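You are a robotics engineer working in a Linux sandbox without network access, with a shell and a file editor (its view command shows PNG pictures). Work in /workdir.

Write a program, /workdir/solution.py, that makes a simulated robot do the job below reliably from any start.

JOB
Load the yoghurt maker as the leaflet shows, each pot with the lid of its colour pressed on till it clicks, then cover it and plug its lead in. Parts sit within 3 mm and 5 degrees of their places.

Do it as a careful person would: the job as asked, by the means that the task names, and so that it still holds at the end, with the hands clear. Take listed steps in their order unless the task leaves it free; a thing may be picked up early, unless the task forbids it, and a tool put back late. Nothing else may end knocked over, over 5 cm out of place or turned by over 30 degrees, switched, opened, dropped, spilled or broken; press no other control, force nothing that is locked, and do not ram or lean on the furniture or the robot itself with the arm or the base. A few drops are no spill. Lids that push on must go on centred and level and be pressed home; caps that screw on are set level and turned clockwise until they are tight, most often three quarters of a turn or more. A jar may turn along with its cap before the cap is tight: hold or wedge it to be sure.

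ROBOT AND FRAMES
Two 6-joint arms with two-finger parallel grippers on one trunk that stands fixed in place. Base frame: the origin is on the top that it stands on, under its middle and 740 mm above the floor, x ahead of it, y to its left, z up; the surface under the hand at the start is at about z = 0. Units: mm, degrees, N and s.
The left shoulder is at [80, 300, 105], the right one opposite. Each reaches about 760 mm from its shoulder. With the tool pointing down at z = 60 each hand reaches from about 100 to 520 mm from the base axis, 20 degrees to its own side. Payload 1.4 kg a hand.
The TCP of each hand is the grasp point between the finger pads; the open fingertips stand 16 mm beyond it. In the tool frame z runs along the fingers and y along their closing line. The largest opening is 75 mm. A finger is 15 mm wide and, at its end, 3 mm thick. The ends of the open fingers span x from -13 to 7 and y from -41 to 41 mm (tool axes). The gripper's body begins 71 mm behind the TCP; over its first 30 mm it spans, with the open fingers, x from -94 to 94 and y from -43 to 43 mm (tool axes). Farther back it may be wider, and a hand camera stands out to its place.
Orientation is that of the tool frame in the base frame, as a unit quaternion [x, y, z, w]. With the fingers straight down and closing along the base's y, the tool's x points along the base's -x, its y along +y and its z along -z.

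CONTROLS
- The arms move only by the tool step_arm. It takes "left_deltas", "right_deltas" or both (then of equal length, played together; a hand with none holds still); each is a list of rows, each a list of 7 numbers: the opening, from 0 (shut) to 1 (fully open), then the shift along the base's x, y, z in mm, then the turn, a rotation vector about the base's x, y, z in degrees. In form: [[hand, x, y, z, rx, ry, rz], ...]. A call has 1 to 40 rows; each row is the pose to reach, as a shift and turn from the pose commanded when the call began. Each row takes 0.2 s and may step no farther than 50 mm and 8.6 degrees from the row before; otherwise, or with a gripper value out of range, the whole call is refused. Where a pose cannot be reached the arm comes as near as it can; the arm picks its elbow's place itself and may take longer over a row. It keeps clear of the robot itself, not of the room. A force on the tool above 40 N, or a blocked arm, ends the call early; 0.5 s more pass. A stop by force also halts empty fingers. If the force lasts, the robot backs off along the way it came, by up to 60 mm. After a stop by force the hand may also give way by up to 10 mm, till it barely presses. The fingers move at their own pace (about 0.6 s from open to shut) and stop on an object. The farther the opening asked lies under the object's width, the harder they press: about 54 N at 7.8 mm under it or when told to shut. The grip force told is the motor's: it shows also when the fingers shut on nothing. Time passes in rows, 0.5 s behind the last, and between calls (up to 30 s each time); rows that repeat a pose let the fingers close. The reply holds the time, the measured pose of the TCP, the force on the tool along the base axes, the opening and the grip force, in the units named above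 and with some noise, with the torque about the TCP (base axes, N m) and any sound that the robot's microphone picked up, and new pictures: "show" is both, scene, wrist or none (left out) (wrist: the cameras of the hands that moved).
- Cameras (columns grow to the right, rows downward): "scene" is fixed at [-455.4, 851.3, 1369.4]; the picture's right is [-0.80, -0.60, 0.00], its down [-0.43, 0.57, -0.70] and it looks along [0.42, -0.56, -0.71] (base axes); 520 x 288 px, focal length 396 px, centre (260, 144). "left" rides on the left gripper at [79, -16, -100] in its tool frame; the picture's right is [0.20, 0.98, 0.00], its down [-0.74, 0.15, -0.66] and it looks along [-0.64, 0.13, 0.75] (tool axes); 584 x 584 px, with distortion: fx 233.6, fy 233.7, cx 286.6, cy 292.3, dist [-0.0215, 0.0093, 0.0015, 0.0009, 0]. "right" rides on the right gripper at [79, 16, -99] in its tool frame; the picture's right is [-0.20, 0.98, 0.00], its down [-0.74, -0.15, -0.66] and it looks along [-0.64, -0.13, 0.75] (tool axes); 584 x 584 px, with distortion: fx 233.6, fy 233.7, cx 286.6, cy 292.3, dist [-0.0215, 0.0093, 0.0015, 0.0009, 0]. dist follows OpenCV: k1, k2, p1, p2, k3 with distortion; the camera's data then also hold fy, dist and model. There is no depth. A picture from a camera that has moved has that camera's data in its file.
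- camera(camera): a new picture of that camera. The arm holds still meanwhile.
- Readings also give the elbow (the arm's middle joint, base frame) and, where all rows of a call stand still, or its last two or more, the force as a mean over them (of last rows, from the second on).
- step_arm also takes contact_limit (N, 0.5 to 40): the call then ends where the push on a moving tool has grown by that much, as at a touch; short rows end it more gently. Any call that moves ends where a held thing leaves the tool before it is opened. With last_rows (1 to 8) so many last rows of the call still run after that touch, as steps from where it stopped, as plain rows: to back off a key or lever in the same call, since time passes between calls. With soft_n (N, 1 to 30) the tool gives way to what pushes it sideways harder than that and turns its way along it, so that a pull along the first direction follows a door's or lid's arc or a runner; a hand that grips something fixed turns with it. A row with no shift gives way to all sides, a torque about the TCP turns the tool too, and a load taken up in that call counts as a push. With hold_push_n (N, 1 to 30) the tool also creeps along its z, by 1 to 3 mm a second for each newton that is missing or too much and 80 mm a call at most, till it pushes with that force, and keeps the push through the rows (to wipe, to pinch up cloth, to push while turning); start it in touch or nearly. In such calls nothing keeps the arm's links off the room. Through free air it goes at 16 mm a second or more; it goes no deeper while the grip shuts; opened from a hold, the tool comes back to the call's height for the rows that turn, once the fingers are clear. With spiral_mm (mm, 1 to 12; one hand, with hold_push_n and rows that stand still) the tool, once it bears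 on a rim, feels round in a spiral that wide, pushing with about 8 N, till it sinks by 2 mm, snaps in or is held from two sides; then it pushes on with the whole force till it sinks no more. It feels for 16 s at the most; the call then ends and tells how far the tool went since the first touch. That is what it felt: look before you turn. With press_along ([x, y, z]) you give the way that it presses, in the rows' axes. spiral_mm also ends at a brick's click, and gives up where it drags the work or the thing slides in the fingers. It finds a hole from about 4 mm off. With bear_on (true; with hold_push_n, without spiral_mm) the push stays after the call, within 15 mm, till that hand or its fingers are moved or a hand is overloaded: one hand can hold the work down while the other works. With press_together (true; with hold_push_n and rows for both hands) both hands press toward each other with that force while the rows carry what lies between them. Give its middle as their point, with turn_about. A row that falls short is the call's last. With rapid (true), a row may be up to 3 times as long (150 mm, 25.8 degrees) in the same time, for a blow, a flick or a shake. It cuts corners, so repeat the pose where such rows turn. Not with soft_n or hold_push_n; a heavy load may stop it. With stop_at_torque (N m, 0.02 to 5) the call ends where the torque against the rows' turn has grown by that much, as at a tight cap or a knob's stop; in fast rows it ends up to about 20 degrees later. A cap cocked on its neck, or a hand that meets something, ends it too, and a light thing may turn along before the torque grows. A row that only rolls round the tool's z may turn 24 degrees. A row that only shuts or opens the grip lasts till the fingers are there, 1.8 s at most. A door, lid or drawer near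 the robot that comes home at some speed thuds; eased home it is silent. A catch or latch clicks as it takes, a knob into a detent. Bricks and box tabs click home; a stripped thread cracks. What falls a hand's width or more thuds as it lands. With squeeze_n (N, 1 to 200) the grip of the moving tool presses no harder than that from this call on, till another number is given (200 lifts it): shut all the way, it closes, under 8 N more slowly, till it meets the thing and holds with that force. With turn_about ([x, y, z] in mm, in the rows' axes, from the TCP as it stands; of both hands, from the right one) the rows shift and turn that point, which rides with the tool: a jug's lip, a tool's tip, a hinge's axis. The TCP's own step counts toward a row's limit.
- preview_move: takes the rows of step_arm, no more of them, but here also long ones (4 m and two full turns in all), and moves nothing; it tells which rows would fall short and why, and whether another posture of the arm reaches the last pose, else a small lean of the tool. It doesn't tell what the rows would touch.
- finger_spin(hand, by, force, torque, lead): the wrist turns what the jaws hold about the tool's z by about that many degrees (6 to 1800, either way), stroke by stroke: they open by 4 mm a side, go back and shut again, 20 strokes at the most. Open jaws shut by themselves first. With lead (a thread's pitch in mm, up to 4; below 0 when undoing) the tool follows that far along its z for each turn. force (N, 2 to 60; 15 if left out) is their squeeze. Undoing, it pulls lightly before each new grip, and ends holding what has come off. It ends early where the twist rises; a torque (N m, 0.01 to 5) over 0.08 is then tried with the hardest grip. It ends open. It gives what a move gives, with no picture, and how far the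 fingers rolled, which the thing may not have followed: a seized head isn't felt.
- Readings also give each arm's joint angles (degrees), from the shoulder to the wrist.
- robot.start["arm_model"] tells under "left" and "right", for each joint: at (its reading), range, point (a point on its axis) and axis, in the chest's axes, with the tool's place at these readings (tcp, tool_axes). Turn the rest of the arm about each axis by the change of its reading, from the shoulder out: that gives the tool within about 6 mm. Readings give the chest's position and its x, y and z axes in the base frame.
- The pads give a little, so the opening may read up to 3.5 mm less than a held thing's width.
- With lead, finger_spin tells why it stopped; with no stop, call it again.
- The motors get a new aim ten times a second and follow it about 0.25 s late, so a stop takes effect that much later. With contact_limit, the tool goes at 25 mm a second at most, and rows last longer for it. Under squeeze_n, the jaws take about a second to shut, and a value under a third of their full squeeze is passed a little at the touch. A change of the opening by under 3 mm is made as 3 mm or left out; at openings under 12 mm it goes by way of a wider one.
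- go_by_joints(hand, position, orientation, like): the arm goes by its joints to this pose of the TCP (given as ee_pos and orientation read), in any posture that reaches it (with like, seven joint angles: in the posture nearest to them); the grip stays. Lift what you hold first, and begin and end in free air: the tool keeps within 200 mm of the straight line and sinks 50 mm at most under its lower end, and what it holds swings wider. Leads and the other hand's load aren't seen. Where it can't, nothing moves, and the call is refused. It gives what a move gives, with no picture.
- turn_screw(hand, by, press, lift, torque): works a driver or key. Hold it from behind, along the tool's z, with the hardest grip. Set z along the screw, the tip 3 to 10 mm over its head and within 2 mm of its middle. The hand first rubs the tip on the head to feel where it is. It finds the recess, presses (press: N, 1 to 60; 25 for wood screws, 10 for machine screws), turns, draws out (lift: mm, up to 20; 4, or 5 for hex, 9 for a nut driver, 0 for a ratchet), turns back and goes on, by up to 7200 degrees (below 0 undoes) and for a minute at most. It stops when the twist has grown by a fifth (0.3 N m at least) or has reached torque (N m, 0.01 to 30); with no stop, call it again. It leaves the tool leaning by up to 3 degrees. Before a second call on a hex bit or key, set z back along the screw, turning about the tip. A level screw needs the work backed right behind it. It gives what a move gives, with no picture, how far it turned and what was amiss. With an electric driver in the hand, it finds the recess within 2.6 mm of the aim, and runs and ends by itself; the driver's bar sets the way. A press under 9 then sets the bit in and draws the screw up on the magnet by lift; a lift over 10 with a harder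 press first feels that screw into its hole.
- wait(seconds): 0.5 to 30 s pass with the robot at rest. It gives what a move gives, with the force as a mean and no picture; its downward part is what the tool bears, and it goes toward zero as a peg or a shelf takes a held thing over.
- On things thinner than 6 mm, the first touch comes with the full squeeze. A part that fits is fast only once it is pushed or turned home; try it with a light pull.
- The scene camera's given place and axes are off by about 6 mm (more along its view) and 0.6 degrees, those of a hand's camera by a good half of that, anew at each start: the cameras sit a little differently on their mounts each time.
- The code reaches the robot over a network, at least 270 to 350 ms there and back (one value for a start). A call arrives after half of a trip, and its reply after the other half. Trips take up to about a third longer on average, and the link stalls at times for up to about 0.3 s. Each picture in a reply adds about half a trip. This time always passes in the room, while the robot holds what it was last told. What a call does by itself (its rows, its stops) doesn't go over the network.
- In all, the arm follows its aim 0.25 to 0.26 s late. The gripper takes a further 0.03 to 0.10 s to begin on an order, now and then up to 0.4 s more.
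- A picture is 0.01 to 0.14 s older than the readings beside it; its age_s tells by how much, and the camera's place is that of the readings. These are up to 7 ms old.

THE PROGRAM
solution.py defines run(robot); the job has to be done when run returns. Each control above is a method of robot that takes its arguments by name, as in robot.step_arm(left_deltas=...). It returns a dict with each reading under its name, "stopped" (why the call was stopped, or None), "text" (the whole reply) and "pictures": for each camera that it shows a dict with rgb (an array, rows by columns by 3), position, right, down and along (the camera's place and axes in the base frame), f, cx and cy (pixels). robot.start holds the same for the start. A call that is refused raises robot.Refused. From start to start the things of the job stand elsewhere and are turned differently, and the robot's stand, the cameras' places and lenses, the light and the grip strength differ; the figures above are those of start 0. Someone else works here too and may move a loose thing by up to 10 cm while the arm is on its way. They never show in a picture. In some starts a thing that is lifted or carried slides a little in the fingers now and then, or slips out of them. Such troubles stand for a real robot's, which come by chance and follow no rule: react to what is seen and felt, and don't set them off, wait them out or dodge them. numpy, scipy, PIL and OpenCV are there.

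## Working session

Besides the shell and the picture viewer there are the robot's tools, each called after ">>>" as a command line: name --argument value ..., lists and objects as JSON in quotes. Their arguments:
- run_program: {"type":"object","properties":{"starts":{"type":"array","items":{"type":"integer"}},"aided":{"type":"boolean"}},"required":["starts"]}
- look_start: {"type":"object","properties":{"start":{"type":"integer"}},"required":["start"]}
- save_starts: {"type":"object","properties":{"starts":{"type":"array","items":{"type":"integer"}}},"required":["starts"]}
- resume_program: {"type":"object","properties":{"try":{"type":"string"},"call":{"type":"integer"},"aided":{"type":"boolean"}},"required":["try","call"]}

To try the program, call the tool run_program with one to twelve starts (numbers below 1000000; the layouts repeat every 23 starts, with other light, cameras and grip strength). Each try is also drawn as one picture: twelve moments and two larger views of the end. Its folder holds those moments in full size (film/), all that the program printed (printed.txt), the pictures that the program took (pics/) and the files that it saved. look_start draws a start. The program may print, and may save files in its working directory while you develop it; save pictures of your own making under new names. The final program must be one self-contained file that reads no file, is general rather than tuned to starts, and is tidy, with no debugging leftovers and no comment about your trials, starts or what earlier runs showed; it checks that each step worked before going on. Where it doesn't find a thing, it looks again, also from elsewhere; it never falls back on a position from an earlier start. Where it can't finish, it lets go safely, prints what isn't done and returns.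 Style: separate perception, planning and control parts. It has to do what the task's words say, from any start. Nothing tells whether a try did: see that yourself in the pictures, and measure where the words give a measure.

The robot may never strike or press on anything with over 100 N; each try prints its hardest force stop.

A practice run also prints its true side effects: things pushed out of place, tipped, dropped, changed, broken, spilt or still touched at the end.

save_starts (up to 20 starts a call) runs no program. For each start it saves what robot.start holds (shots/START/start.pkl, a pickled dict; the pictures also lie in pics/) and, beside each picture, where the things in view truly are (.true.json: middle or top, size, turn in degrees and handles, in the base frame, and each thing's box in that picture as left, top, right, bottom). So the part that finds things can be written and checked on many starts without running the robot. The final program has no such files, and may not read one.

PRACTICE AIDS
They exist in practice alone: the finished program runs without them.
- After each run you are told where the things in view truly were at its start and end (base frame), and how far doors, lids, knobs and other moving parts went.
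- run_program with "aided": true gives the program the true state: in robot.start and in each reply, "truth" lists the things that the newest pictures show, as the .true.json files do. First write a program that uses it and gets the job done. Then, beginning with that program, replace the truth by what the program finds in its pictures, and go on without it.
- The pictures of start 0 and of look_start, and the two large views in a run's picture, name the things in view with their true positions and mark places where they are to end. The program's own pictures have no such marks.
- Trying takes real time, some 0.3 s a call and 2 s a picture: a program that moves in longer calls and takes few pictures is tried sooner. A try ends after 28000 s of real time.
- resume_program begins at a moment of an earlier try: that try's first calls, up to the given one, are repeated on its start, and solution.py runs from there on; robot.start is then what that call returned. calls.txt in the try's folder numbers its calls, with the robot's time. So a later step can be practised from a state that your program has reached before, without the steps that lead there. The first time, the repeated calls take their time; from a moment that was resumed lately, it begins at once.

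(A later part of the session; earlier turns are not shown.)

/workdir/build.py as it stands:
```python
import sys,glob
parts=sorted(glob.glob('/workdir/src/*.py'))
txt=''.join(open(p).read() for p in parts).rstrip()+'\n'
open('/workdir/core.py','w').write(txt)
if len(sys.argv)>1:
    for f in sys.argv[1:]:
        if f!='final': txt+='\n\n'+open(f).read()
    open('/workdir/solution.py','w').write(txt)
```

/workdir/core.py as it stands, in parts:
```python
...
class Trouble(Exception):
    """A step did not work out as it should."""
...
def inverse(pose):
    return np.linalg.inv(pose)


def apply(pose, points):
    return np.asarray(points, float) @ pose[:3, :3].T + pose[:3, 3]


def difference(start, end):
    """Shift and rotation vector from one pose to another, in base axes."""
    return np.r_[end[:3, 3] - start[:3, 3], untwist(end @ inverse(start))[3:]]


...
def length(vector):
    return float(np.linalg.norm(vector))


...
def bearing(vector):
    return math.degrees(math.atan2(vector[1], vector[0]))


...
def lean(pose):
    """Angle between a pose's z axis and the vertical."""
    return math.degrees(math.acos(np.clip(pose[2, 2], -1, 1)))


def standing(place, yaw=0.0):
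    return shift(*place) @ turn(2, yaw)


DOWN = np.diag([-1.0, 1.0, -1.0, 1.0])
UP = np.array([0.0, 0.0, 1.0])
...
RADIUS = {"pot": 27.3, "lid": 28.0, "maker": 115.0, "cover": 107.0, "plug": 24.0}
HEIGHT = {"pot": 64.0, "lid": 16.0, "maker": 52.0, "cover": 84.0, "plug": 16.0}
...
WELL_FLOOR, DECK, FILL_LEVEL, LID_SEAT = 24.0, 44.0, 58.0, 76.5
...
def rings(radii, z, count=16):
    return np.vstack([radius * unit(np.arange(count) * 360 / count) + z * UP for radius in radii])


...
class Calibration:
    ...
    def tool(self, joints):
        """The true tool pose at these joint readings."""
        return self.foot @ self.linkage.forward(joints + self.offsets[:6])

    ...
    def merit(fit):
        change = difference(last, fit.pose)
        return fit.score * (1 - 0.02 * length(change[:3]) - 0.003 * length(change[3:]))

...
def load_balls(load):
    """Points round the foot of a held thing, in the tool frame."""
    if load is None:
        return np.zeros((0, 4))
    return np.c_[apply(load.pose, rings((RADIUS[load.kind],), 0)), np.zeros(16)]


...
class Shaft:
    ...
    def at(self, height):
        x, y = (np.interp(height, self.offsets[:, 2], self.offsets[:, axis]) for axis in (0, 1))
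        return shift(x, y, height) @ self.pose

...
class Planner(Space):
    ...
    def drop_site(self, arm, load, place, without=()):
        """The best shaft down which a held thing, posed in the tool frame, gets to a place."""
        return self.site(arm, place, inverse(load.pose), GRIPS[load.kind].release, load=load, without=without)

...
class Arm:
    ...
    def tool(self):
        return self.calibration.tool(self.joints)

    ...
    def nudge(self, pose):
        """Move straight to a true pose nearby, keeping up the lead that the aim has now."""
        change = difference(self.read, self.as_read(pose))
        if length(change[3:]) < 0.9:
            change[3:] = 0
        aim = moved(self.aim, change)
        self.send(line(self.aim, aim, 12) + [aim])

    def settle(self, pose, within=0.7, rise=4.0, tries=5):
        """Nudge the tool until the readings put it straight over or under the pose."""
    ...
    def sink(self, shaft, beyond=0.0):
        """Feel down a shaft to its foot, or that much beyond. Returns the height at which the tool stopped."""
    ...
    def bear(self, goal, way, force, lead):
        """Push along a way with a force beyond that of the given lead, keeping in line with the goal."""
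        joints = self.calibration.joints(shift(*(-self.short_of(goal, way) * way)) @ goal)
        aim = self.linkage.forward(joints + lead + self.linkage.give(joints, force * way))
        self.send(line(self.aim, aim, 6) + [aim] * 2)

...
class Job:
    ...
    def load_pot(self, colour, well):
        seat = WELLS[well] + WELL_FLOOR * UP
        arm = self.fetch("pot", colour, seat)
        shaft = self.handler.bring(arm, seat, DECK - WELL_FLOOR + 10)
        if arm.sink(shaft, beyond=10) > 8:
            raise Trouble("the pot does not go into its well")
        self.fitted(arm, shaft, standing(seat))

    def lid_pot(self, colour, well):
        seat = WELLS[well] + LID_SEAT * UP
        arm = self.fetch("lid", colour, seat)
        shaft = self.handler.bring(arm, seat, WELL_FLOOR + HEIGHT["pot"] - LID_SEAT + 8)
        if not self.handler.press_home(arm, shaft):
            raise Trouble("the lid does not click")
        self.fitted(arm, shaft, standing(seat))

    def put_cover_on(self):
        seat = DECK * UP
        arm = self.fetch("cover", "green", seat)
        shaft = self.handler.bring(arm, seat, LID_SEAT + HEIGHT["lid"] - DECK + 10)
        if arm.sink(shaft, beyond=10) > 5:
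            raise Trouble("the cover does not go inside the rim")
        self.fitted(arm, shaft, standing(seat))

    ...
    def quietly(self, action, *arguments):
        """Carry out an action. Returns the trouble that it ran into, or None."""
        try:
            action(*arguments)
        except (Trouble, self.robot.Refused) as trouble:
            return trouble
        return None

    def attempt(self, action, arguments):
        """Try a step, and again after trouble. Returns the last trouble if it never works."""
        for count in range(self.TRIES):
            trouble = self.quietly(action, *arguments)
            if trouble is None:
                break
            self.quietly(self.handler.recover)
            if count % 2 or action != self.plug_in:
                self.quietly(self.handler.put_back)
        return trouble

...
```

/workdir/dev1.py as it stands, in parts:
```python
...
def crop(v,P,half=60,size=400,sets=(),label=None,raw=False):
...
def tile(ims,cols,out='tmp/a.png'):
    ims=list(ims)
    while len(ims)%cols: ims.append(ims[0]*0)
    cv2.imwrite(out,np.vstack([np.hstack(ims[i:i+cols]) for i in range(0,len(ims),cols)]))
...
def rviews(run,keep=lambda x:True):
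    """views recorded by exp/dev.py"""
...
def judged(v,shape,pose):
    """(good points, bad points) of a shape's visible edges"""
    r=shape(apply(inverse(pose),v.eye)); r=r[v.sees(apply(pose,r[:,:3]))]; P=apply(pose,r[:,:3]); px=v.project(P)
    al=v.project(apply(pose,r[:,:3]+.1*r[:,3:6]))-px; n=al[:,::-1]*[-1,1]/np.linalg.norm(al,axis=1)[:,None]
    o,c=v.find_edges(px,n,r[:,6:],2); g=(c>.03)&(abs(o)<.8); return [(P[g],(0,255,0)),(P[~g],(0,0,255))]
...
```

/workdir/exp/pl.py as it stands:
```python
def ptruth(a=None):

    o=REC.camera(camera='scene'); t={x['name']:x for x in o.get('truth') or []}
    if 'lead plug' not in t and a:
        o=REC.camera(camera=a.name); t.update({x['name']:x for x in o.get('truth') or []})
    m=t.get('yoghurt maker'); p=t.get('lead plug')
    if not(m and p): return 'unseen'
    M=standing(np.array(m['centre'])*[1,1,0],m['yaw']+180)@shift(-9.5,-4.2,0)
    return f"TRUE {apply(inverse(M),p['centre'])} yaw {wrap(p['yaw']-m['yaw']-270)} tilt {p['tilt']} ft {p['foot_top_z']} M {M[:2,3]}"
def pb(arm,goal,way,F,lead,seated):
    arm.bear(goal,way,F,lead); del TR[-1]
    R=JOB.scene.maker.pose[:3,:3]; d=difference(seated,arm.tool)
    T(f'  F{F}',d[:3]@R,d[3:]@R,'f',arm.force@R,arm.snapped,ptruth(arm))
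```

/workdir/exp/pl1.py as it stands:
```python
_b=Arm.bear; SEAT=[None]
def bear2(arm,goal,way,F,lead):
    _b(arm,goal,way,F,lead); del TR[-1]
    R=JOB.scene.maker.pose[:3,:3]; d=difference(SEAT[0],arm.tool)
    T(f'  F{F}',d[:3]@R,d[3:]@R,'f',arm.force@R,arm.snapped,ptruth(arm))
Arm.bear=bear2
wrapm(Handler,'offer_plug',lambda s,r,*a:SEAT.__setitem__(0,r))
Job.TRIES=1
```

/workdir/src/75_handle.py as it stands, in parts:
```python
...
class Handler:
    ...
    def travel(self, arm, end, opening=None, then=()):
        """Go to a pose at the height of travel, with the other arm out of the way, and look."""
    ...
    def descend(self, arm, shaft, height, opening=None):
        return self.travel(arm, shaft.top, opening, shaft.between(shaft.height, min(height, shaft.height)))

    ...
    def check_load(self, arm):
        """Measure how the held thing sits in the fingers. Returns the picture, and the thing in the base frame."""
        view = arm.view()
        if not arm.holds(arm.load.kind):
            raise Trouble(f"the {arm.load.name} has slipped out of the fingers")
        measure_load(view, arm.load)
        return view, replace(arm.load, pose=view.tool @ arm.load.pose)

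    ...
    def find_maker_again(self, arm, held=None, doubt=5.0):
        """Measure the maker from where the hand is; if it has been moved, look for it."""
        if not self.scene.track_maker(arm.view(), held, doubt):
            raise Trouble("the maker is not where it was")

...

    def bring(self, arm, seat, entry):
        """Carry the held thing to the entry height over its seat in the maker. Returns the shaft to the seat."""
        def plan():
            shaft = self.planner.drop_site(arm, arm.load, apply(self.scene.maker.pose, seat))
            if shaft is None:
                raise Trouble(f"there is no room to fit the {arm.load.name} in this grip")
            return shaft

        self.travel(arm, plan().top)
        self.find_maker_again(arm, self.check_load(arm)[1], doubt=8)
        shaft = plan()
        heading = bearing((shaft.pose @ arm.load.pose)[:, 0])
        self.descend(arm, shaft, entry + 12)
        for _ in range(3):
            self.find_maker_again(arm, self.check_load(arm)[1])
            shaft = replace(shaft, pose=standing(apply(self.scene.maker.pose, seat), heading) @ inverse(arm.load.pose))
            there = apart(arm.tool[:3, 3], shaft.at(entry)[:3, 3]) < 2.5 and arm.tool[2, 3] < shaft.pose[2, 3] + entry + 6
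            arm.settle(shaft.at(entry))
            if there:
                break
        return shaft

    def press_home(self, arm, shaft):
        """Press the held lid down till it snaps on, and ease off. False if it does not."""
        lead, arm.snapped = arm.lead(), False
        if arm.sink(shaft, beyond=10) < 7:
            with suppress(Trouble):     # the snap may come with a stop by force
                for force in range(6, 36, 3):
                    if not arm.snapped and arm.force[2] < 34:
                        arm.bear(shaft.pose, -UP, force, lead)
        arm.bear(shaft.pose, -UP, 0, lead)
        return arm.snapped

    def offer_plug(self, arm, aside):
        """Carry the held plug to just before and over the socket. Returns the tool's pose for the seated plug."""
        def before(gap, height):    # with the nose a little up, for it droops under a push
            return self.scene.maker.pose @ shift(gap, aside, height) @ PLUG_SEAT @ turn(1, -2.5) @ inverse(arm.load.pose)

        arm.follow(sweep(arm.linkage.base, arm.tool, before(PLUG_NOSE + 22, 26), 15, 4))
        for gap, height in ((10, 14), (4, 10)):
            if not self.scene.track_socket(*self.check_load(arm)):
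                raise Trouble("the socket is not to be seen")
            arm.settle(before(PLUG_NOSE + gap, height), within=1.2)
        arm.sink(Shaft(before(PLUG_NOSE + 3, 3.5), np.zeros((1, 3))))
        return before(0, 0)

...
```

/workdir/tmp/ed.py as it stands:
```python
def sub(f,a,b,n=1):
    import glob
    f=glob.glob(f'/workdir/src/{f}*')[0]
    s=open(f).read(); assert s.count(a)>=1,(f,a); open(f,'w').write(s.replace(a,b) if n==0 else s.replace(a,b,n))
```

```bash
cd /workdir && cat > tmp/e1.py <<'EOF'
from ed import sub
s=open('src/75_handle.py').read()
a=s.index('    def bring(self'); b=s.index('    def offer_plug')
new='''    def bring(self, arm, seat, entry):
        """Carry the held thing to over its seat in the maker. Returns the shaft to the seat."""
        def plan():
            for drop in (0, 4):     # what is held low down falls the last bit
                shaft = self.planner.drop_site(arm, arm.load, apply(self.scene.maker.pose, seat + drop * UP))
                if shaft:
                    return shaft
            raise Trouble(f"there is no room to fit the {arm.load.name} in this grip")

        self.travel(arm, plan().top)
        self.find_maker_again(arm, self.check_load(arm)[1], doubt=8)
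        shaft = plan()
        self.descend(arm, shaft, entry + 12)
        return shaft

    def line_up(self, arm, shaft, seat, entry):
        """Steer the held thing by eye to the entry height straight over a seat. Returns the corrected shaft."""
        heading = bearing((shaft.pose @ arm.load.pose)[:, 0])
        for _ in range(3):
            self.find_maker_again(arm, self.check_load(arm)[1])
            shaft = replace(shaft, pose=standing(apply(self.scene.maker.pose, seat), heading) @ inverse(arm.load.pose))
            miss = difference(shaft.at(entry), arm.tool)
            arm.settle(shaft.at(entry))
            if length(miss[:2]) < 2.5 and miss[2] < 6:
                break
        return shaft

    def insert(self, arm, seat, entry, depth):
        """Lower the held thing to within a depth of its seat, feeling round for the way in if it lands on a rim.

        Returns the shaft to the seat, and the motors' lead in free air.
        """
        shaft = self.bring(arm, seat, entry)
        for x, y in ((0, 0), (0, 0), (2.5, 0), (-2.5, 0), (0, 2.5), (0, -2.5)):
            shaft = self.line_up(arm, shaft, seat + (x, y, 0), entry)
            lead = arm.lead()
            if arm.sink(shaft, beyond=10) < depth:
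                return shaft, lead
            arm.bear(shaft.pose, -UP, 0, lead)
            arm.nudge(shaft.at(entry + 4))
        raise Trouble(f"the {arm.load.name} does not go down into its place")

    def press_home(self, arm, shaft, lead):
        """Press the held lid down till it snaps on, and ease off. False if it does not."""
        with suppress(Trouble):     # the snap may come with a stop by force
            for force in range(6, 36, 3):
                if not arm.snapped and arm.force[2] < 34:
                    arm.bear(shaft.pose, -UP, force, lead)
        arm.bear(shaft.pose, -UP, 0, lead)
        return arm.snapped

'''
open('src/75_handle.py','w').write(s[:a]+new+s[b:])
sub('75','''            lead = arm.lead()
            if arm.sink(shaft, beyond=10) < depth:''','''            lead, arm.snapped = arm.lead(), False
            if arm.sink(shaft, beyond=10) < depth:''')
sub('80','''        shaft = self.handler.bring(arm, seat, DECK - WELL_FLOOR + 10)
        if arm.sink(shaft, beyond=10) > 8:
            raise Trouble("the pot does not go into its well")
''','''        shaft, _ = self.handler.insert(arm, seat, DECK - WELL_FLOOR + 10, depth=8)
''')
sub('80','''        shaft = self.handler.bring(arm, seat, WELL_FLOOR + HEIGHT["pot"] - LID_SEAT + 8)
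        if not self.handler.press_home(arm, shaft):''','''        shaft, lead = self.handler.insert(arm, seat, WELL_FLOOR + HEIGHT["pot"] - LID_SEAT + 8, depth=7)
        if not self.handler.press_home(arm, shaft, lead):''')
sub('80','''        shaft = self.handler.bring(arm, seat, LID_SEAT + HEIGHT["lid"] - DECK + 10)
        if arm.sink(shaft, beyond=10) > 5:
            raise Trouble("the cover does not go inside the rim")
''','''        shaft, _ = self.handler.insert(arm, seat, LID_SEAT + HEIGHT["lid"] - DECK + 10, depth=3.5)
''')
sub('80','''        for count in range(self.TRIES):''','''        for _ in range(self.TRIES):''')
sub('80','''            if count % 2 or action != self.plug_in:
                self.quietly(self.handler.put_back)
''','''            self.quietly(self.handler.put_back)
''')
sub('60','''    """Points round the foot of a held thing, in the tool frame."""
    if load is None:
        return np.zeros((0, 4))
    return np.c_[apply(load.pose, rings((RADIUS[load.kind],), 0)), np.zeros(16)]''','''    """Points round the foot of a held thing, in the tool frame. The wide cover may hang a good deal lower."""
    if load is None:
        return np.zeros((0, 4))
    return np.c_[apply(load.pose, rings((RADIUS[load.kind],), -25 * (load.kind == "cover"))), np.zeros(16)]''')
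sub('75','''                raise Trouble("the socket is not to be seen")
''','''                raise Trouble("the socket is not to be seen")
            if lean(before(0, 0) @ DOWN) > 7:
                raise Trouble("the plug has swung round in the fingers")
''')
EOF
PYTHONPATH=tmp python3 tmp/e1.py; cat runs/031_start7/trace.txt | cut -c1-200 | head -30; grep -n "load\|socket" runs/028_start{8,9,12,25,26,29}/trace.txt | grep -A100 -E "w 1[6-9]" | grep -E "w 1[6-9]" | cut -c1-170
```

```text
627 0s STEP 17 plug_in () cpu1
629 1419s  confirm plug True [455.7 352.   -3.5] 0.87/41 None
631 1424s  drift 0.71
631 1424s  confirm plug True [456.5 352.1  -0.7] 0.98/46 (array([464., 356.,   0.]), 90)
636 1431s  sink 0.58 off [-0.5 -0.2] F [-1.1 -0.5  3.4]
640 1437s  drift 0.84
640 1437s  load [ 6.9  0.3 18.7] pitch 5.67 lean 2.32 [461.7 346.7  27.9] 0.62/10 0.76/13 w 19.3 (array([464., 355.,  34.]), 95)
642 1445s  load [ 8.6  0.4 21.6] pitch 4.77 lean 2.02 [514.3 300.7  40.7] 0.76/13 0.82/14 w 19.2 (array([516., 299.,  50.]), 97)
642 1445s  socket True [476.7 262.3   0.5] 0.81/29 0.81/29
645 1449s  load [ 8.3  0.6 21.1] pitch 4.54 lean 2.41 [501.7 288.   30. ] 0.76/13 0.74/14 w 19.0 (array([506., 287.,  39.]), 101)
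645 1449s  socket True [476.6 261.9   0.5] 0.82/28 0.82/28
650 1456s  sink -0.19 off [-0.5  0.4] F [2.7 1.  2.4]
652 1458s   F1 [12.5 -0.6  3.2] [-0.4  0.1 -0. ] f [-1.2  1.6 -0.7] False TRUE [155.2   1.4  37. ] yaw 0.0 tilt 101 ft [23.0, 50.0] M [392.3 170.3]
654 1460s   F3 [ 7.6 -1.3  4.5] [-0.4  1.1 -0.1] f [ 3.7 -1.5  1.8] False TRUE [150.9   1.4  37. ] yaw 0.0 tilt 102 ft [24.0, 51.0] M [392.3 170.3]
656 1462s   F6 [ 5.1 -1.9  4.6] [-0.2  0.4 -0.5] f [ 8.3 -0.9  2. ] False TRUE [150.9  -0.   38. ] yaw 0.0 tilt 101 ft [24.0, 51.0] M [392.3 170.3]
658 1464s   F6 [ 4.7 -2.   4.4] [-0.4  0.1 -0.6] f [ 9.  -0.9  5.3] False TRUE [150.9  -0.   38. ] yaw 0.0 tilt 101 ft [25.0, 51.0] M [392.3 170.3]
661 1466s   F6 [ 4.6 -2.   4.1] [-0.4  0.  -0.6] f [ 9.5 -0.1  5.7] False unseen
663 1469s   F6 [ 4.5 -2.2  3.7] [-0.4  0.  -0.6] f [10.3 -0.6  8. ] False TRUE [150.9  -0.   38. ] yaw 0.0 tilt 101 ft [25.0, 51.0] M [392.3 170.3]
665 1471s   F9 [ 3.8 -2.7  4.1] [-0.1 -0.4 -0.5] f [8.5 2.7 5. ] False TRUE [150.9  -0.   38. ] yaw 0.0 tilt 100 ft [25.0, 51.0] M [392.3 170.3]
667 1473s   F12 [ 2.7 -3.2  4.2] [ 0.3 -0.2 -0.6] f [13.2  2.5  1.6] False TRUE [150.9  -0.   38. ] yaw 0.0 tilt 100 ft [25.0, 51.0] M [392.3 170.3]
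670 1475s   F15 [ 1.4 -3.5  4.2] [-0.  -0.4 -0.7] f [17.   2.4  6. ] False unseen
672 1478s   F18 [ 0.4 -4.1  4.7] [ 0.3 -0.4 -0.8] f [19.7  3.2  4.6] False TRUE [150.9  -0.   38. ] yaw 0.0 tilt 100 ft [26.0, 51.0] M [392.3 170.3]
675 1480s   F21 [-0.4 -4.4  4.6] [ 0.4 -0.3 -0.8] f [19.1  5.5 -0. ] False unseen
677 1483s   F24 [-1.3 -4.9  4.7] [ 0.4 -0.2 -0.9] f [24.5  1.6  4.7] False TRUE [150.9  -0.   38. ] yaw 0.0 tilt 100 ft [26.0, 51.0] M [392.3 170.3]
679 1488s   F0 [ 6.7 -2.2  4.7] [-0.3 -1.   1.7] f [3.  0.8 1.2] False TRUE [150.9  -0.   38. ] yaw 2.0 tilt 100 ft [25.0, 51.0] M [392.3 170.3]
681 1490s   F-4 [18.2 -3.6  4.7] [-1.4 -1.9  2.7] f [-2.1  2.1  0.2] False TRUE [159.4  -2.9  39. ] yaw 3.0 tilt 100 ft [26.0, 51.0] M [392.3 170.3]
683 1493s  drift 0.57
683 1493s  load [ 9.2  0.7 23.1] pitch 3.16 lean 2.69 [516.4 294.6  40.9] 0.82/14 0.84/16 w 19.0 (array([518., 291.,  51.]), 98)
683 1493s  socket True [477.3 263.2   0.6] 0.94/33 0.94/33
686 1498s  load [ 9.   0.8 22.7] pitch 3.19 lean 2.76 [504.3 287.7  31. ] 0.85/17 0.85/17 w 19.0 (array([508., 285.,  42.]), 103)
runs/028_start8/trace.txt:377:761 1730s  load [-0.8 -0.3  9.7] pitch 0.42 lean 0.54 [ 274.3 -124.5   36.2] 0.88/15 0.94/15 w 19.0 (array([ 276., -120.,   35.]), 90)
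runs/028_start8/trace.txt:378:763 1740s  load [-0.8 -0.3  9.8] pitch 0.58 lean 0.51 [ 359.2 -124.1   40.9] 0.94/16 0.94/16 w 19.0 (array([ 361., -120.,   41.]), 90)
runs/028_start8/trace.txt:380:766 1745s  load [-0.6 -0.3  9.9] pitch 0.72 lean 0.16 [ 360.7 -138.7   26.4] 0.94/16 0.94/16 w 19.0 (array([ 362., -135.,   26.]), 90)
runs/028_start8/trace.txt:383:773 1756s  load [-0.6 -0.3  9.9] pitch 0.72 lean 0.25 [ 360.6 -137.9   -0.4] 0.12/2 0.42/8 w 19.0 (array([ 362., -135.,    0.]), 90)
runs/028_start9/trace.txt:348:690 1258s  load [ 0.1  0.  10.1] pitch 5.39 lean 0.7 [461.4 285.3  36.9] 0.95/18 0.95/18 w 19.2 None
runs/028_start9/trace.txt:349:692 1266s  load [ 0.   0.  10.1] pitch 5.83 lean 0.65 [517.7 230.6  44.8] 0.94/16 0.89/17 w 19.2 None
runs/028_start9/trace.txt:351:697 1273s  load [-0.1  0.  10. ] pitch 6.01 lean 0.45 [508.3 220.3  28.5] 0.83/15 0.79/15 w 19.2 None
runs/028_start9/trace.txt:355:706 1285s  load [-0.1  0.  10. ] pitch 6.01 lean 0.9 [506.9 220.2  -0.2] 0.24/4 0.22/4 w 19.2 None
runs/028_start12/trace.txt:373:814 1701s  load [ 0.4  0.  10.7] pitch 1.07 lean 1.51 [212.1 429.5  39. ] 0.84/16 0.95/18 w 19.2 (array([227., 430.,  37.]), 90)
runs/028_start12/trace.txt:374:816 1712s  load [ 0.4  0.  10.8] pitch 1.53 lean 1.07 [274.3 414.3  39.1] 0.95/18 0.95/18 w 19.0 (array([287., 417.,  39.]), 91)
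runs/028_start12/trace.txt:376:818 1716s  load [ 0.3  0.  10.8] pitch 1.98 lean 0.42 [278.9 402.3  26.2] 0.95/18 0.95/18 w 19.0 (array([292., 405.,  26.]), 90)
runs/028_start12/trace.txt:379:823 1724s  load [ 0.3  0.  10.8] pitch 1.98 lean 0.47 [279.6 402.7  -0.3] 0.45/9 0.47/9 w 19.0 (array([293., 405.,   0.]), 90)
runs/028_start25/trace.txt:343:642 1462s  load [-0.3 -0.1 10.2] pitch 0.49 lean 0.61 [ 264.1 -125.3   36.5] 0.95/18 0.95/18 w 19.0 None
runs/028_start25/trace.txt:344:644 1470s  load [-1.   0.1  7. ] pitch 2.72 lean 3.32 [ 348.3 -121.4   45. ] 0.89/17 1.00/18 w 19.0 (array([ 357., -118.,   42.]), 90)
runs/028_start25/trace.txt:346:647 1475s  load [-0.9  0.2  7.3] pitch 2.69 lean 0.72 [ 346.2 -135.    25.5] 0.95/18 0.95/18 w 19.0 (array([ 355., -130.,   23.]), 93)
runs/028_start25/trace.txt:349:652 1484s  load [-0.7  0.3  5. ] pitch 3.41 lean 0.77 [ 346.8 -135.7    5.5] 0.78/14 0.88/15 w 19.0 (array([ 356., -131.,    1.]), 93)
runs/028_start26/trace.txt:353:649 1367s  load [ 0.1 -0.1 10.1] pitch 5.69 lean 0.88 [ 276.8 -114.8   36.7] 0.94/16 0.94/16 w 19.0 (array([ 277., -119.,   37.]), 90)
runs/028_start26/trace.txt:354:651 1375s  load [ 0.2 -0.1 10.3] pitch 6.11 lean 0.84 [ 356.1 -111.6   42. ] 0.94/16 0.94/16 w 19.0 (array([ 357., -118.,   42.]), 89)
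runs/028_start26/trace.txt:356:654 1380s  load [-1.5 -0.   8.6] pitch 7.16 lean 0.92 [ 355.1 -127.4   26.8] 0.71/12 0.88/15 w 19.0 (array([ 355., -132.,   25.]), 89)
runs/028_start26/trace.txt:359:659 1389s  load [-1.5 -0.   8.6] pitch 7.16 lean 0.77 [ 354.  -127.5    3.7] 0.33/6 0.35/6 w 19.0 (array([ 354., -132.,    3.]), 89)
runs/028_start26/trace.txt:375:680 1430s  load [-2.9  0.   8.4] pitch 7.65 lean 0.79 [ 353.7 -111.    36.9] 0.61/11 0.67/12 w 19.0 (array([ 355., -115.,   37.]), 97)
runs/028_start26/trace.txt:377:683 1435s  load [-2.9  0.   8.3] pitch 7.79 lean 0.35 [ 355.8 -127.2   25.2] 0.71/12 0.79/11 w 19.0 (array([ 355., -130.,   24.]), 97)
runs/028_start26/trace.txt:380:688 1443s  load [-2.9  0.   8.3] pitch 7.79 lean 1.7 [ 355.  -132.1    2.8] 0.22/4 0.36/4 w 19.0 (array([ 356., -137.,    3.]), 99)
runs/028_start29/trace.txt:322:640 1417s  load [ 0.5  0.1 10.4] pitch 7.2 lean 2.12 [ 275.2 -121.6   42.3] 0.81/13 0.94/15 w 19.1 None
runs/028_start29/trace.txt:323:642 1426s  load [ 0.5  0.1 10.4] pitch 7.49 lean 0.78 [ 309.5 -173.3   44.4] 0.88/14 0.88/15 w 19.1 None
runs/028_start29/trace.txt:325:645 1431s  load [-0.6  0.1 10.8] pitch 4.82 lean 2.8 [ 305.2 -185.3   25.1] 0.88/14 0.85/17 w 19.1 None
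runs/028_start29/trace.txt:328:652 1444s  load [-0.6  0.1 10.8] pitch 4.82 lean 0.49 [ 306.5 -184.3   -0.3] 0.21/4 0.29/4 w 19.1 None
```

```bash
cd /workdir && EXTRA="exp/pl.py exp/pl1.py" ./mk 028_start7 17 18 && python3 -c "import ast;ast.parse(open('solution.py').read())"
```

```text
627 1413s STEP 17 plug_in () cpu184
```

>>> resume_program --try "028_start7" --call 627 --aided true

```text
start 7: the program ran to its end; ended at 1437 s after 13 calls; force stops 0; side effects: ym plug is still touched; picture: runs/032_start7/film.png
truly, at the start (base frame, mm): yoghurt maker middle [396.0, 180.0, 26.0], turned -135.0 degrees; plain yoghurt pot middle [318.0, -160.0, 32.0], turned -103.0 degrees; damson yoghurt pot middle [184.0, 212.0, 32.0], turned 165.0 degrees; quince yoghurt pot middle [221.0, 94.0, 32.0], turned -159.0 degrees; damson yoghurt pot middle [86.0, -82.0, 32.0], turned -55.0 degrees; damson yoghurt pot middle [195.0, -1.0, 32.0], turned -28.0 degrees; quince yoghurt pot middle [304.0, -29.0, 32.0], turned -100.0 degrees; clear cover middle [752.0, 298.0, 42.0], turned -136.0 degrees; white pot lid middle [540.0, 694.0, 8.0], turned -22.0 degrees; purple pot lid middle [593.0, 391.0, 8.0], turned 68.0 degrees; yellow pot lid middle [318.0, 345.0, 8.0], turned -51.0 degrees; purple pot lid middle [651.0, 505.0, 8.0], turned 123.0 degrees; yellow pot lid middle [390.0, -78.0, 8.0], turned -95.0 degrees; purple pot lid middle [592.0, 104.0, 8.0], turned -11.0 degrees; yellow pot lid middle [471.0, 499.0, 8.0], turned 29.0 degrees; lead plug middle [464.0, 356.0, 8.0], turned 45.0 degrees
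truly, at the end (base frame, mm): yoghurt maker middle [396.0, 180.0, 26.0], turned -135.0 degrees; plain yoghurt pot middle [393.0, 172.0, 56.0], turned -64.0 degrees; quince yoghurt pot middle [443.0, 224.0, 56.0], turned -102.0 degrees; damson yoghurt pot middle [341.0, 122.0, 56.0], turned 74.0 degrees; quince yoghurt pot middle [411.0, 103.0, 56.0], turned -163.0 degrees; damson yoghurt pot middle [373.0, 243.0, 56.0], turned -2.0 degrees; quince yoghurt pot middle [322.0, 191.0, 56.0], turned -83.0 degrees; clear cover middle [394.0, 174.0, 86.0], turned -157.0 degrees; white pot lid middle [393.0, 172.0, 84.0], turned -98.0 degrees; purple pot lid middle [373.0, 243.0, 84.0], turned 32.0 degrees; yellow pot lid middle [443.0, 224.0, 84.0], turned -72.0 degrees; purple pot lid middle [463.0, 154.0, 84.0], turned 82.0 degrees; yellow pot lid middle [411.0, 103.0, 84.0], turned -90.0 degrees; purple pot lid middle [341.0, 122.0, 84.0], turned -9.0 degrees; yellow pot lid middle [322.0, 191.0, 84.0], turned -35.0 degrees; lead plug middle [464.0, 355.0, 43.0], turned 44.0 degrees
 "solution.py", line 2135, in f
    r=old(self,*a,**k); after(self,r,*a,**k); return r
  File "solution.py", line 2077, in quietly
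    action(*arguments)
    ~~~~~~^^^^^^^^^^^^
  File "solution.py", line 2062, in plug_in
    self.handler.pick_up(move, lift=40)
    ~~~~~~~~~~~~~~~~~~~~^^^^^^^^^^^^^^^
  File "solution.py", line 1715, in pick_up
    self.check_load(arm)
    ~~~~~~~~~~~~~~~^^^^^
  File "solution.py", line 2135, in f
    r=old(self,*a,**k); after(self,r,*a,**k); return r
  File "solution.py", line 1722, in check_load
    measure_load(view, arm.load)
    ~~~~~~~~~~~~^^^^^^^^^^^^^^^^
  File "solution.py", line 2158, in measure_load
    del FITS[:]; _ml(v,l); FITS[1:]=[best_fit(FITS[1:])]
                                     ~~~~~~~~^^^^^^^^^^
  File "solution.py", line 355, in best_fit
    return max(fits, key=lambda fit: fit.score)
ValueError: max() iterable argument is empty

calls 640 time 1436.9 cpu 2
```

```bash
cd /workdir && sed -i 's/FITS\[1:\]=\[best_fit(FITS\[1:\])\]/FITS[1:]=[best_fit(FITS[1:] or FITS)]/' exp/dev.py && EXTRA="exp/pl.py exp/pl1.py" ./mk 028_start7 17 18
```

```text
627 1413s STEP 17 plug_in () cpu184
```

>>> resume_program --try "028_start7" --call 627 --aided true

```text
start 7: the program ran to its end; ended at 1480 s after 30 calls; force stops 0; side effects: none; picture: runs/033_start7/film.png
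truly, at the start (base frame, mm): yoghurt maker middle [396.0, 180.0, 26.0], turned -135.0 degrees; plain yoghurt pot middle [318.0, -160.0, 32.0], turned -103.0 degrees; damson yoghurt pot middle [184.0, 212.0, 32.0], turned 165.0 degrees; quince yoghurt pot middle [221.0, 94.0, 32.0], turned -159.0 degrees; damson yoghurt pot middle [86.0, -82.0, 32.0], turned -55.0 degrees; damson yoghurt pot middle [195.0, -1.0, 32.0], turned -28.0 degrees; quince yoghurt pot middle [304.0, -29.0, 32.0], turned -100.0 degrees; clear cover middle [752.0, 298.0, 42.0], turned -136.0 degrees; white pot lid middle [540.0, 694.0, 8.0], turned -22.0 degrees; purple pot lid middle [593.0, 391.0, 8.0], turned 68.0 degrees; yellow pot lid middle [318.0, 345.0, 8.0], turned -51.0 degrees; purple pot lid middle [651.0, 505.0, 8.0], turned 123.0 degrees; yellow pot lid middle [390.0, -78.0, 8.0], turned -95.0 degrees; purple pot lid middle [592.0, 104.0, 8.0], turned -11.0 degrees; yellow pot lid middle [471.0, 499.0, 8.0], turned 29.0 degrees; lead plug middle [464.0, 356.0, 8.0], turned 45.0 degrees
truly, at the end (base frame, mm): yoghurt maker middle [396.0, 180.0, 26.0], turned -135.0 degrees; plain yoghurt pot middle [393.0, 172.0, 56.0], turned -64.0 degrees; quince yoghurt pot middle [443.0, 224.0, 56.0], turned -102.0 degrees; damson yoghurt pot middle [341.0, 122.0, 56.0], turned 74.0 degrees; quince yoghurt pot middle [411.0, 103.0, 56.0], turned -163.0 degrees; damson yoghurt pot middle [373.0, 243.0, 56.0], turned -2.0 degrees; quince yoghurt pot middle [322.0, 191.0, 56.0], turned -83.0 degrees; clear cover middle [394.0, 174.0, 86.0], turned -157.0 degrees; white pot lid middle [393.0, 172.0, 84.0], turned -98.0 degrees; purple pot lid middle [373.0, 243.0, 84.0], turned 32.0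 degrees; yellow pot lid middle [443.0, 224.0, 84.0], turned -72.0 degrees; purple pot lid middle [463.0, 154.0, 84.0], turned 82.0 degrees; yellow pot lid middle [411.0, 103.0, 84.0], turned -90.0 degrees; purple pot lid middle [341.0, 122.0, 84.0], turned -9.0 degrees; yellow pot lid middle [322.0, 191.0, 84.0], turned -35.0 degrees; lead plug middle [464.0, 356.0, 8.0], turned 45.0 degrees
642 plug_in () the plug has swung round in the fingers
Could not plug the lead in: the plug has swung round in the fingers.
Not done: plug the lead in.
calls 657 time 1480.2 cpu 4
```

```bash
cd /workdir; cut -c1-170 runs/033_start7/trace.txt | head -90
```

```text
627 0s STEP 17 plug_in () cpu1
629 1419s  confirm plug True [455.8 352.7  -3.3] 0.83/39 None
631 1424s  drift 0.8
631 1424s  confirm plug True [456.4 352.6  -0.5] 0.98/46 (array([464., 356.,   0.]), 90)
636 1431s  sink 0.63 off [-0.8 -0.3] F [-4.1 -0.4  0.7]
640 1437s  drift 0.57
640 1437s  load [0.6 0.2 9.5] pitch 5.82 lean 1.92 [456.7 352.4  36.8] 0.94/15 0.94/15 w 19.2 (array([465., 356.,  36.]), 88)
642 1445s  load [-0.8  0.2  8.4] pitch 10.06 lean 3.69 [510.5 297.2  44.4] 0.88/14 0.94/15 w 19.2 (array([520., 304.,  42.]), 89)
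642 1445s  socket True [476.9 261.5   0.6] 0.22/8 0.95/35
642 1445s TROUBLE plug_in the plug has swung round in the fingers
645 1457s  load [-0.8  0.   8.3] pitch 9.51 lean 1.87 [452.2 352.9  31.6] 0.93/14 0.93/14 w 19.0 (array([462., 355.,  30.]), 88)
652 1466s  sink -0.25 off [-0.8  0. ] F [-3.  -0.5  8.8]
656 1472s  drift 0.63
```

```bash
cd /workdir && cat dev1.py | head -70; sed -n '/^class Fit/,$p' src/30_view.py
```

```text
import os,pickle,glob,json,time,sys
os.system('python3 /workdir/build.py')
from core import *
np.set_printoptions(precision=2,suppress=True,linewidth=200)
def readpose(o,h):
    T=shift(*o[h+'_ee_pos']); T[:3,:3]=Rotation.from_quat(o[h+'_orientation']).as_matrix(); return T
def campose(p):
    T=shift(*p['position']); T[:3,:3]=Rotation.from_matrix(np.array([p['right'],p['down'],p['along']]).T).as_matrix(); return T
def rawview(o,h):
    T=readpose(o,h); p=o['pictures'][h]; return View(p,inverse(T)@campose(p),T,o[h+'_grip_width'])
def bgr(v): return np.clip(v.image,0,255).astype(np.uint8)[...,::-1].copy()
def dots(im,px,col,s=1,o=(0,0),r=1):
    for p in (np.asarray(px)-o+.5)*s-.5:
        if abs(p).max()<3000: cv2.circle(im,(int(p[0]*16),int(p[1]*16)),int(r*14),col,-1,cv2.LINE_AA,4)
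def crop(v,P,half=60,size=400,sets=(),label=None,raw=False):
    c=np.round(v.project(np.array(P))).astype(int); o=c-half
    src=v.picture['rgb'][...,::-1] if raw else bgr(v)
    im=np.pad(src,((600,600),(600,600),(0,0)))[o[1]+600:o[1]+600+2*half,o[0]+600:o[0]+600+2*half]
    im=cv2.resize(im,(size,size),interpolation=cv2.INTER_CUBIC)
    for pts,col in sets: dots(im,v.project(pts),col,size/2/half,o)
    im=im[::-1,::-1].copy()
    if label: cv2.putText(im,str(label),(3,14),0,.5,(0,0,255),1)
    return im
def outline(v,shape,pose):
    r=shape(apply(inverse(pose),v.eye)); P=apply(pose,r[:,:3]); return P[v.sees(P)] if len(P) else P
def tile(ims,cols,out='tmp/a.png'):
    ims=list(ims)
    while len(ims)%cols: ims.append(ims[0]*0)
    cv2.imwrite(out,np.vstack([np.hstack(ims[i:i+cols]) for i in range(0,len(ims),cols)]))
def views_of(run,cal='runs/011_start1/cal.pkl',h='right'):
    ex=pickle.load(open(cal,'rb')); L=pickle.load(open(f'runs/{run}/log.pkl','rb'))[0]; i=int(h=='right')
    c=Calibration(Linkage(h)); c.adopt(ex['off'][i]); out=[]
    for n,o in enumerate(L):
        if h in o.get('pictures',{}) and h+'_ee_pos' in o:
            v=View(o['pictures'][h],ex['mount'][i],c.tool(c.linkage.joints(readpose(o,h))),o[h+'_grip_width']); v.n=n; v.o=o; out.append(v)
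    return out,ex['M']
def rectify(v,pose,u,w,res=.1):
    """picture warped on the plane pose @ (u,w,0)"""
    U,W=np.meshgrid(np.arange(*u,res),np.arange(w[1],w[0],-res)); px=v.project(apply(pose,np.dstack([U,W,0*U])))
    im=np.clip(v.sample(v.image,px,cv2.INTER_CUBIC),0,255); im=((im/255)**.7*255).astype(np.uint8)[...,::-1].copy()
    for x in range(int(np.ceil(u[0]/5)*5),int(u[1]),5):
        X=int((x-u[0])/res); im[::6,X]=(0,0,255); cv2.putText(im,str(x),(X,10),0,.35,(0,255,255))
    for y in range(int(np.ceil(w[0]/5)*5)+5,int(w[1]),5):
        Y=int((w[1]-y)/res); im[Y,::6]=(0,0,255); cv2.putText(im,str(y),(0,Y),0,.35,(0,255,255))
    return im
def rviews(run,keep=lambda x:True):
    """views recorded by exp/dev.py"""
    d=glob.glob(f'runs/{run}*')[0]; V,log=pickle.load(open(d+'/views.pkl','rb')); out={}; off=0
    F=sorted(glob.glob(d+'/pics/*.png')); F=[f for f in F if not os.path.basename(f).startswith('000')]
    keys=list(dict.fromkeys((x['n'],x['arm']) for x in V)); byn={(int(os.path.basename(f).split('_')[0]),os.path.basename(f).split('_')[1][:-4]):f for f in F}
    if not all(k in byn for k in keys):
        ks=sorted(byn); idx={}
        for k in keys:
            x=[x for x in V if (x['n'],x['arm'])==k][0]
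            idx[k]=min((q for q in ks if q[1]==k[1]),key=lambda q:length(np.subtract(json.load(open(byn[q][:-4]+'.json'))['position'],x['pic']['position'])))
        byn={k:byn[q] for k,q in idx.items()}
    for x in V:
        k=(x['n'],x['arm'])
        if x['n'] in out: out[x['n']].bys.append(x['by']); continue
        if not keep(x): continue
        v=View(dict(x['pic'],rgb=cv2.imread(byn[k])[...,::-1].copy()),x['mount'],x['tool'],x['opening']); v.n=x['n']; v.bys=[x['by']]; v.truth=x['truth']; v.arm=x['arm']
        S=Scene(); S.maker=x['maker'] and Thing(**x['maker']); S.fitted=[Thing(**t) for t in x['fitted']]; S.loose=[Thing(**t) for t in x['loose']]; v.scene=S; v.load=x['load'] and Thing(**x['load']); out[v.n]=v
    return out
def judged(v,shape,pose):
    """(good points, bad points) of a shape's visible edges"""
    r=shape(apply(inverse(pose),v.eye)); r=r[v.sees(apply(pose,r[:,:3]))]; P=apply(pose,r[:,:3]); px=v.project(P)
    al=v.project(apply(pose,r[:,:3]+.1*r[:,3:6]))-px; n=al[:,::-1]*[-1,1]/np.linalg.norm(al,axis=1)[:,None]
    o,c=v.find_edges(px,n,r[:,6:],2); g=(c>.03)&(abs(o)<.8); return [(P[g],(0,255,0)),(P[~g],(0,0,255))]
class FakeArm:
    def __init__(s,n,st):
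class Fit:
    pose: np.ndarray
    share: float        # of the visible edge samples that the picture confirms
    count: int          # of confirmed samples

    @property
    def score(self):
        return self.share * self.count


def best_fit(fits):
    return max(fits, key=lambda fit: fit.score)


def fit_edges(view, shape, start, freedom, reaches=(8, 5, 3, 2), faint=0.03, masked=True):
    """Move a shape from its start pose till its edges lie on those of the picture.

    shape(eye) gives the edge samples seen from an eye in its own frame; freedom holds
    the expected errors of the start pose, as a shift and a turn in that frame.
    """
    freedom = np.maximum(np.asarray(freedom, float), 1e-3)
    x, nudges = np.zeros(6), np.eye(6) * 0.01
    for reach in reaches:
        pose = start @ twist(x)
        rows = shape(apply(inverse(pose), view.eye))
        if masked and len(rows):
            rows = rows[view.sees(apply(pose, rows[:, :3]))]
        if len(rows) < 6:
            return Fit(start, 0.0, 0)
        points = rows[:, :3]
        pixels = view.project(apply(pose, points))
        along = view.project(apply(pose, points + 0.1 * rows[:, 3:6])) - pixels
        normals = along[:, ::-1] * [-1, 1] / np.maximum(np.linalg.norm(along, axis=1), 1e-9)[:, None]
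        offsets, contrast = view.find_edges(pixels, normals, rows[:, 6:], reach)
        slopes = np.stack([((view.project(apply(start @ twist(x + nudge), points)) - pixels) * normals).sum(1)
                           for nudge in nudges], 1) / 0.01
        step, scale = np.zeros(6), max(0.5, reach / 4)
        for width in (4, 2, 1, 1):
            misses = offsets - slopes @ step
            weights = (contrast > faint) / (1 + (misses / (scale * width)) ** 2) / (2 * scale) ** 2
            information = slopes.T @ (slopes * weights[:, None]) + np.diag(freedom ** -2)
            step = np.linalg.solve(information, slopes.T @ (weights * offsets) - x / freedom ** 2)
        x = x + step
    tolerance = np.clip(PLAY * view.focal[0] / np.linalg.norm(apply(pose, points) - view.eye, axis=1), 0.8, 1.6)
    good = (contrast > faint) & (np.abs(offsets - slopes @ step) < tolerance)
    return Fit(start @ twist(x), float(good.mean()), int(good.sum()))


def finger_edges(_eye):
    """The outline of the fully open fingers."""
    near, far, outer = [6.55, 37.5, 15.9], [-6.5, 37.5, 15.9], [6.55, 40, 15.9]
    bend, root, knee, hip = [-16.6, 37.5, 1.6], [-41.2, 37.5, -35.2], [9, 43.4, -14.2], [10.4, 52.7, -40]
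    rows = np.vstack([edge(near, far, DARK, 3), edge(far, bend, DARK, 5), edge(bend, root, DARK, 9),
                      edge(knee, outer, DARK, 8), edge(hip, knee, DARK, 10), edge(outer, near, DARK, 1)])
    return np.vstack([rows, rows * [1, -1, 1, -1, 1, -1, 1, 1, 1]])


def measure_mount(views):
    """The camera's true place on the hand, from where the open fingers show in the pictures."""
    errors = []
    for view in views:
        fit = fit_edges(view, finger_edges, view.tool, [3.3, 3.3, 3.5, 0.35, 0.35, 0.35],
                        (16, 12, 8, 5, 3, 2), masked=False)
        if fit.share > 0.6:
            errors.append(untwist(inverse(fit.pose) @ view.camera @ inverse(views[0].mount)))
    if not errors:
        raise Trouble("the fingers are not to be seen in the hand camera")
    return twist(np.median(errors, 0)) @ views[0].mount
```

```bash
cd /workdir && cat > tmp/q1.py <<'EOF'
from dev1 import *
ims=[]
for run,ns in (('033_start7',(640,642,645)),('031_start7',(640,642,645))):
    V=rviews(run,keep=lambda x:x['n'] in ns)
    for n in ns:
        v=V[n]; P=v.tool@v.load.pose
        ims.append(crop(v,apply(P,[10,0,8]),half=60,size=360,sets=judged(v,plug_edges,P),label=f'{run[:3]} {n}'))
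tile(ims,3)
EOF
./py tmp/q1.py
```

```text
(no output)
```

View /workdir/tmp/a.png

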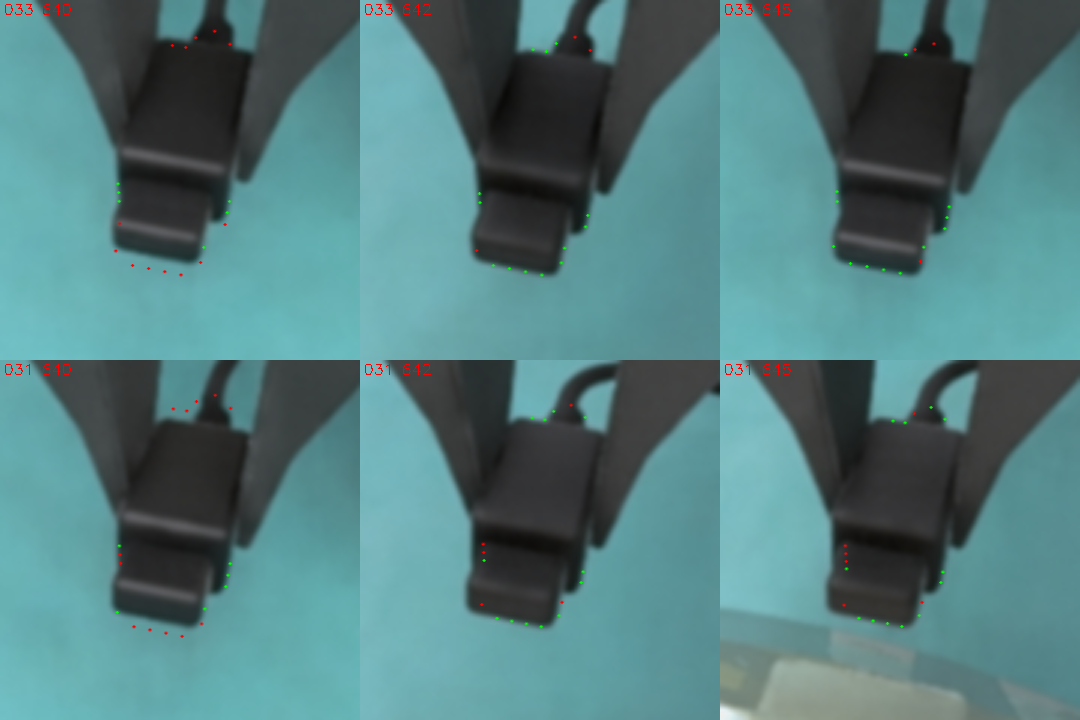

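```bash
cd /workdir && PYTHONPATH=tmp python3 -c "
from ed import sub
sub('55','merit(slid) > 1.08 * merit(fit) else','merit(slid) > 1.05 * merit(fit) + 2 else')
sub('75','@ DOWN) > 7:','@ DOWN) > 8:')
" && EXTRA="exp/pl.py exp/pl1.py" ./mk 028_start7 17 18
```

```text
627 1413s STEP 17 plug_in () cpu184
```

>>> resume_program --try "028_start7" --call 627 --aided true

```text
start 7: the program ran to its end; ended at 1504 s after 60 calls; force stops 0; side effects: none; picture: runs/034_start7/film.png
truly, at the start (base frame, mm): yoghurt maker middle [396.0, 180.0, 26.0], turned -135.0 degrees; plain yoghurt pot middle [318.0, -160.0, 32.0], turned -103.0 degrees; damson yoghurt pot middle [184.0, 212.0, 32.0], turned 165.0 degrees; quince yoghurt pot middle [221.0, 94.0, 32.0], turned -159.0 degrees; damson yoghurt pot middle [86.0, -82.0, 32.0], turned -55.0 degrees; damson yoghurt pot middle [195.0, -1.0, 32.0], turned -28.0 degrees; quince yoghurt pot middle [304.0, -29.0, 32.0], turned -100.0 degrees; clear cover middle [752.0, 298.0, 42.0], turned -136.0 degrees; white pot lid middle [540.0, 694.0, 8.0], turned -22.0 degrees; purple pot lid middle [593.0, 391.0, 8.0], turned 68.0 degrees; yellow pot lid middle [318.0, 345.0, 8.0], turned -51.0 degrees; purple pot lid middle [651.0, 505.0, 8.0], turned 123.0 degrees; yellow pot lid middle [390.0, -78.0, 8.0], turned -95.0 degrees; purple pot lid middle [592.0, 104.0, 8.0], turned -11.0 degrees; yellow pot lid middle [471.0, 499.0, 8.0], turned 29.0 degrees; lead plug middle [464.0, 356.0, 8.0], turned 45.0 degrees
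truly, at the end (base frame, mm): yoghurt maker middle [396.0, 180.0, 26.0], turned -135.0 degrees; plain yoghurt pot middle [393.0, 172.0, 56.0], turned -64.0 degrees; damson yoghurt pot middle [463.0, 153.0, 56.0], turned -176.0 degrees; quince yoghurt pot middle [443.0, 224.0, 56.0], turned -102.0 degrees; damson yoghurt pot middle [341.0, 122.0, 56.0], turned 74.0 degrees; quince yoghurt pot middle [411.0, 103.0, 56.0], turned -163.0 degrees; damson yoghurt pot middle [373.0, 243.0, 56.0], turned -2.0 degrees; quince yoghurt pot middle [322.0, 191.0, 56.0], turned -83.0 degrees; clear cover middle [394.0, 173.0, 86.0], turned -157.0 degrees; white pot lid middle [393.0, 172.0, 84.0], turned -98.0 degrees; purple pot lid middle [373.0, 243.0, 84.0], turned 32.0 degrees; yellow pot lid middle [443.0, 224.0, 84.0], turned -72.0 degrees; purple pot lid middle [463.0, 153.0, 84.0], turned 82.0 degrees; yellow pot lid middle [411.0, 103.0, 84.0], turned -90.0 degrees; purple pot lid middle [341.0, 122.0, 84.0], turned -9.0 degrees; yellow pot lid middle [322.0, 191.0, 84.0], turned -35.0 degrees
The maker is loaded, covered and plugged in.
calls 687 time 1504.1 cpu 2
```

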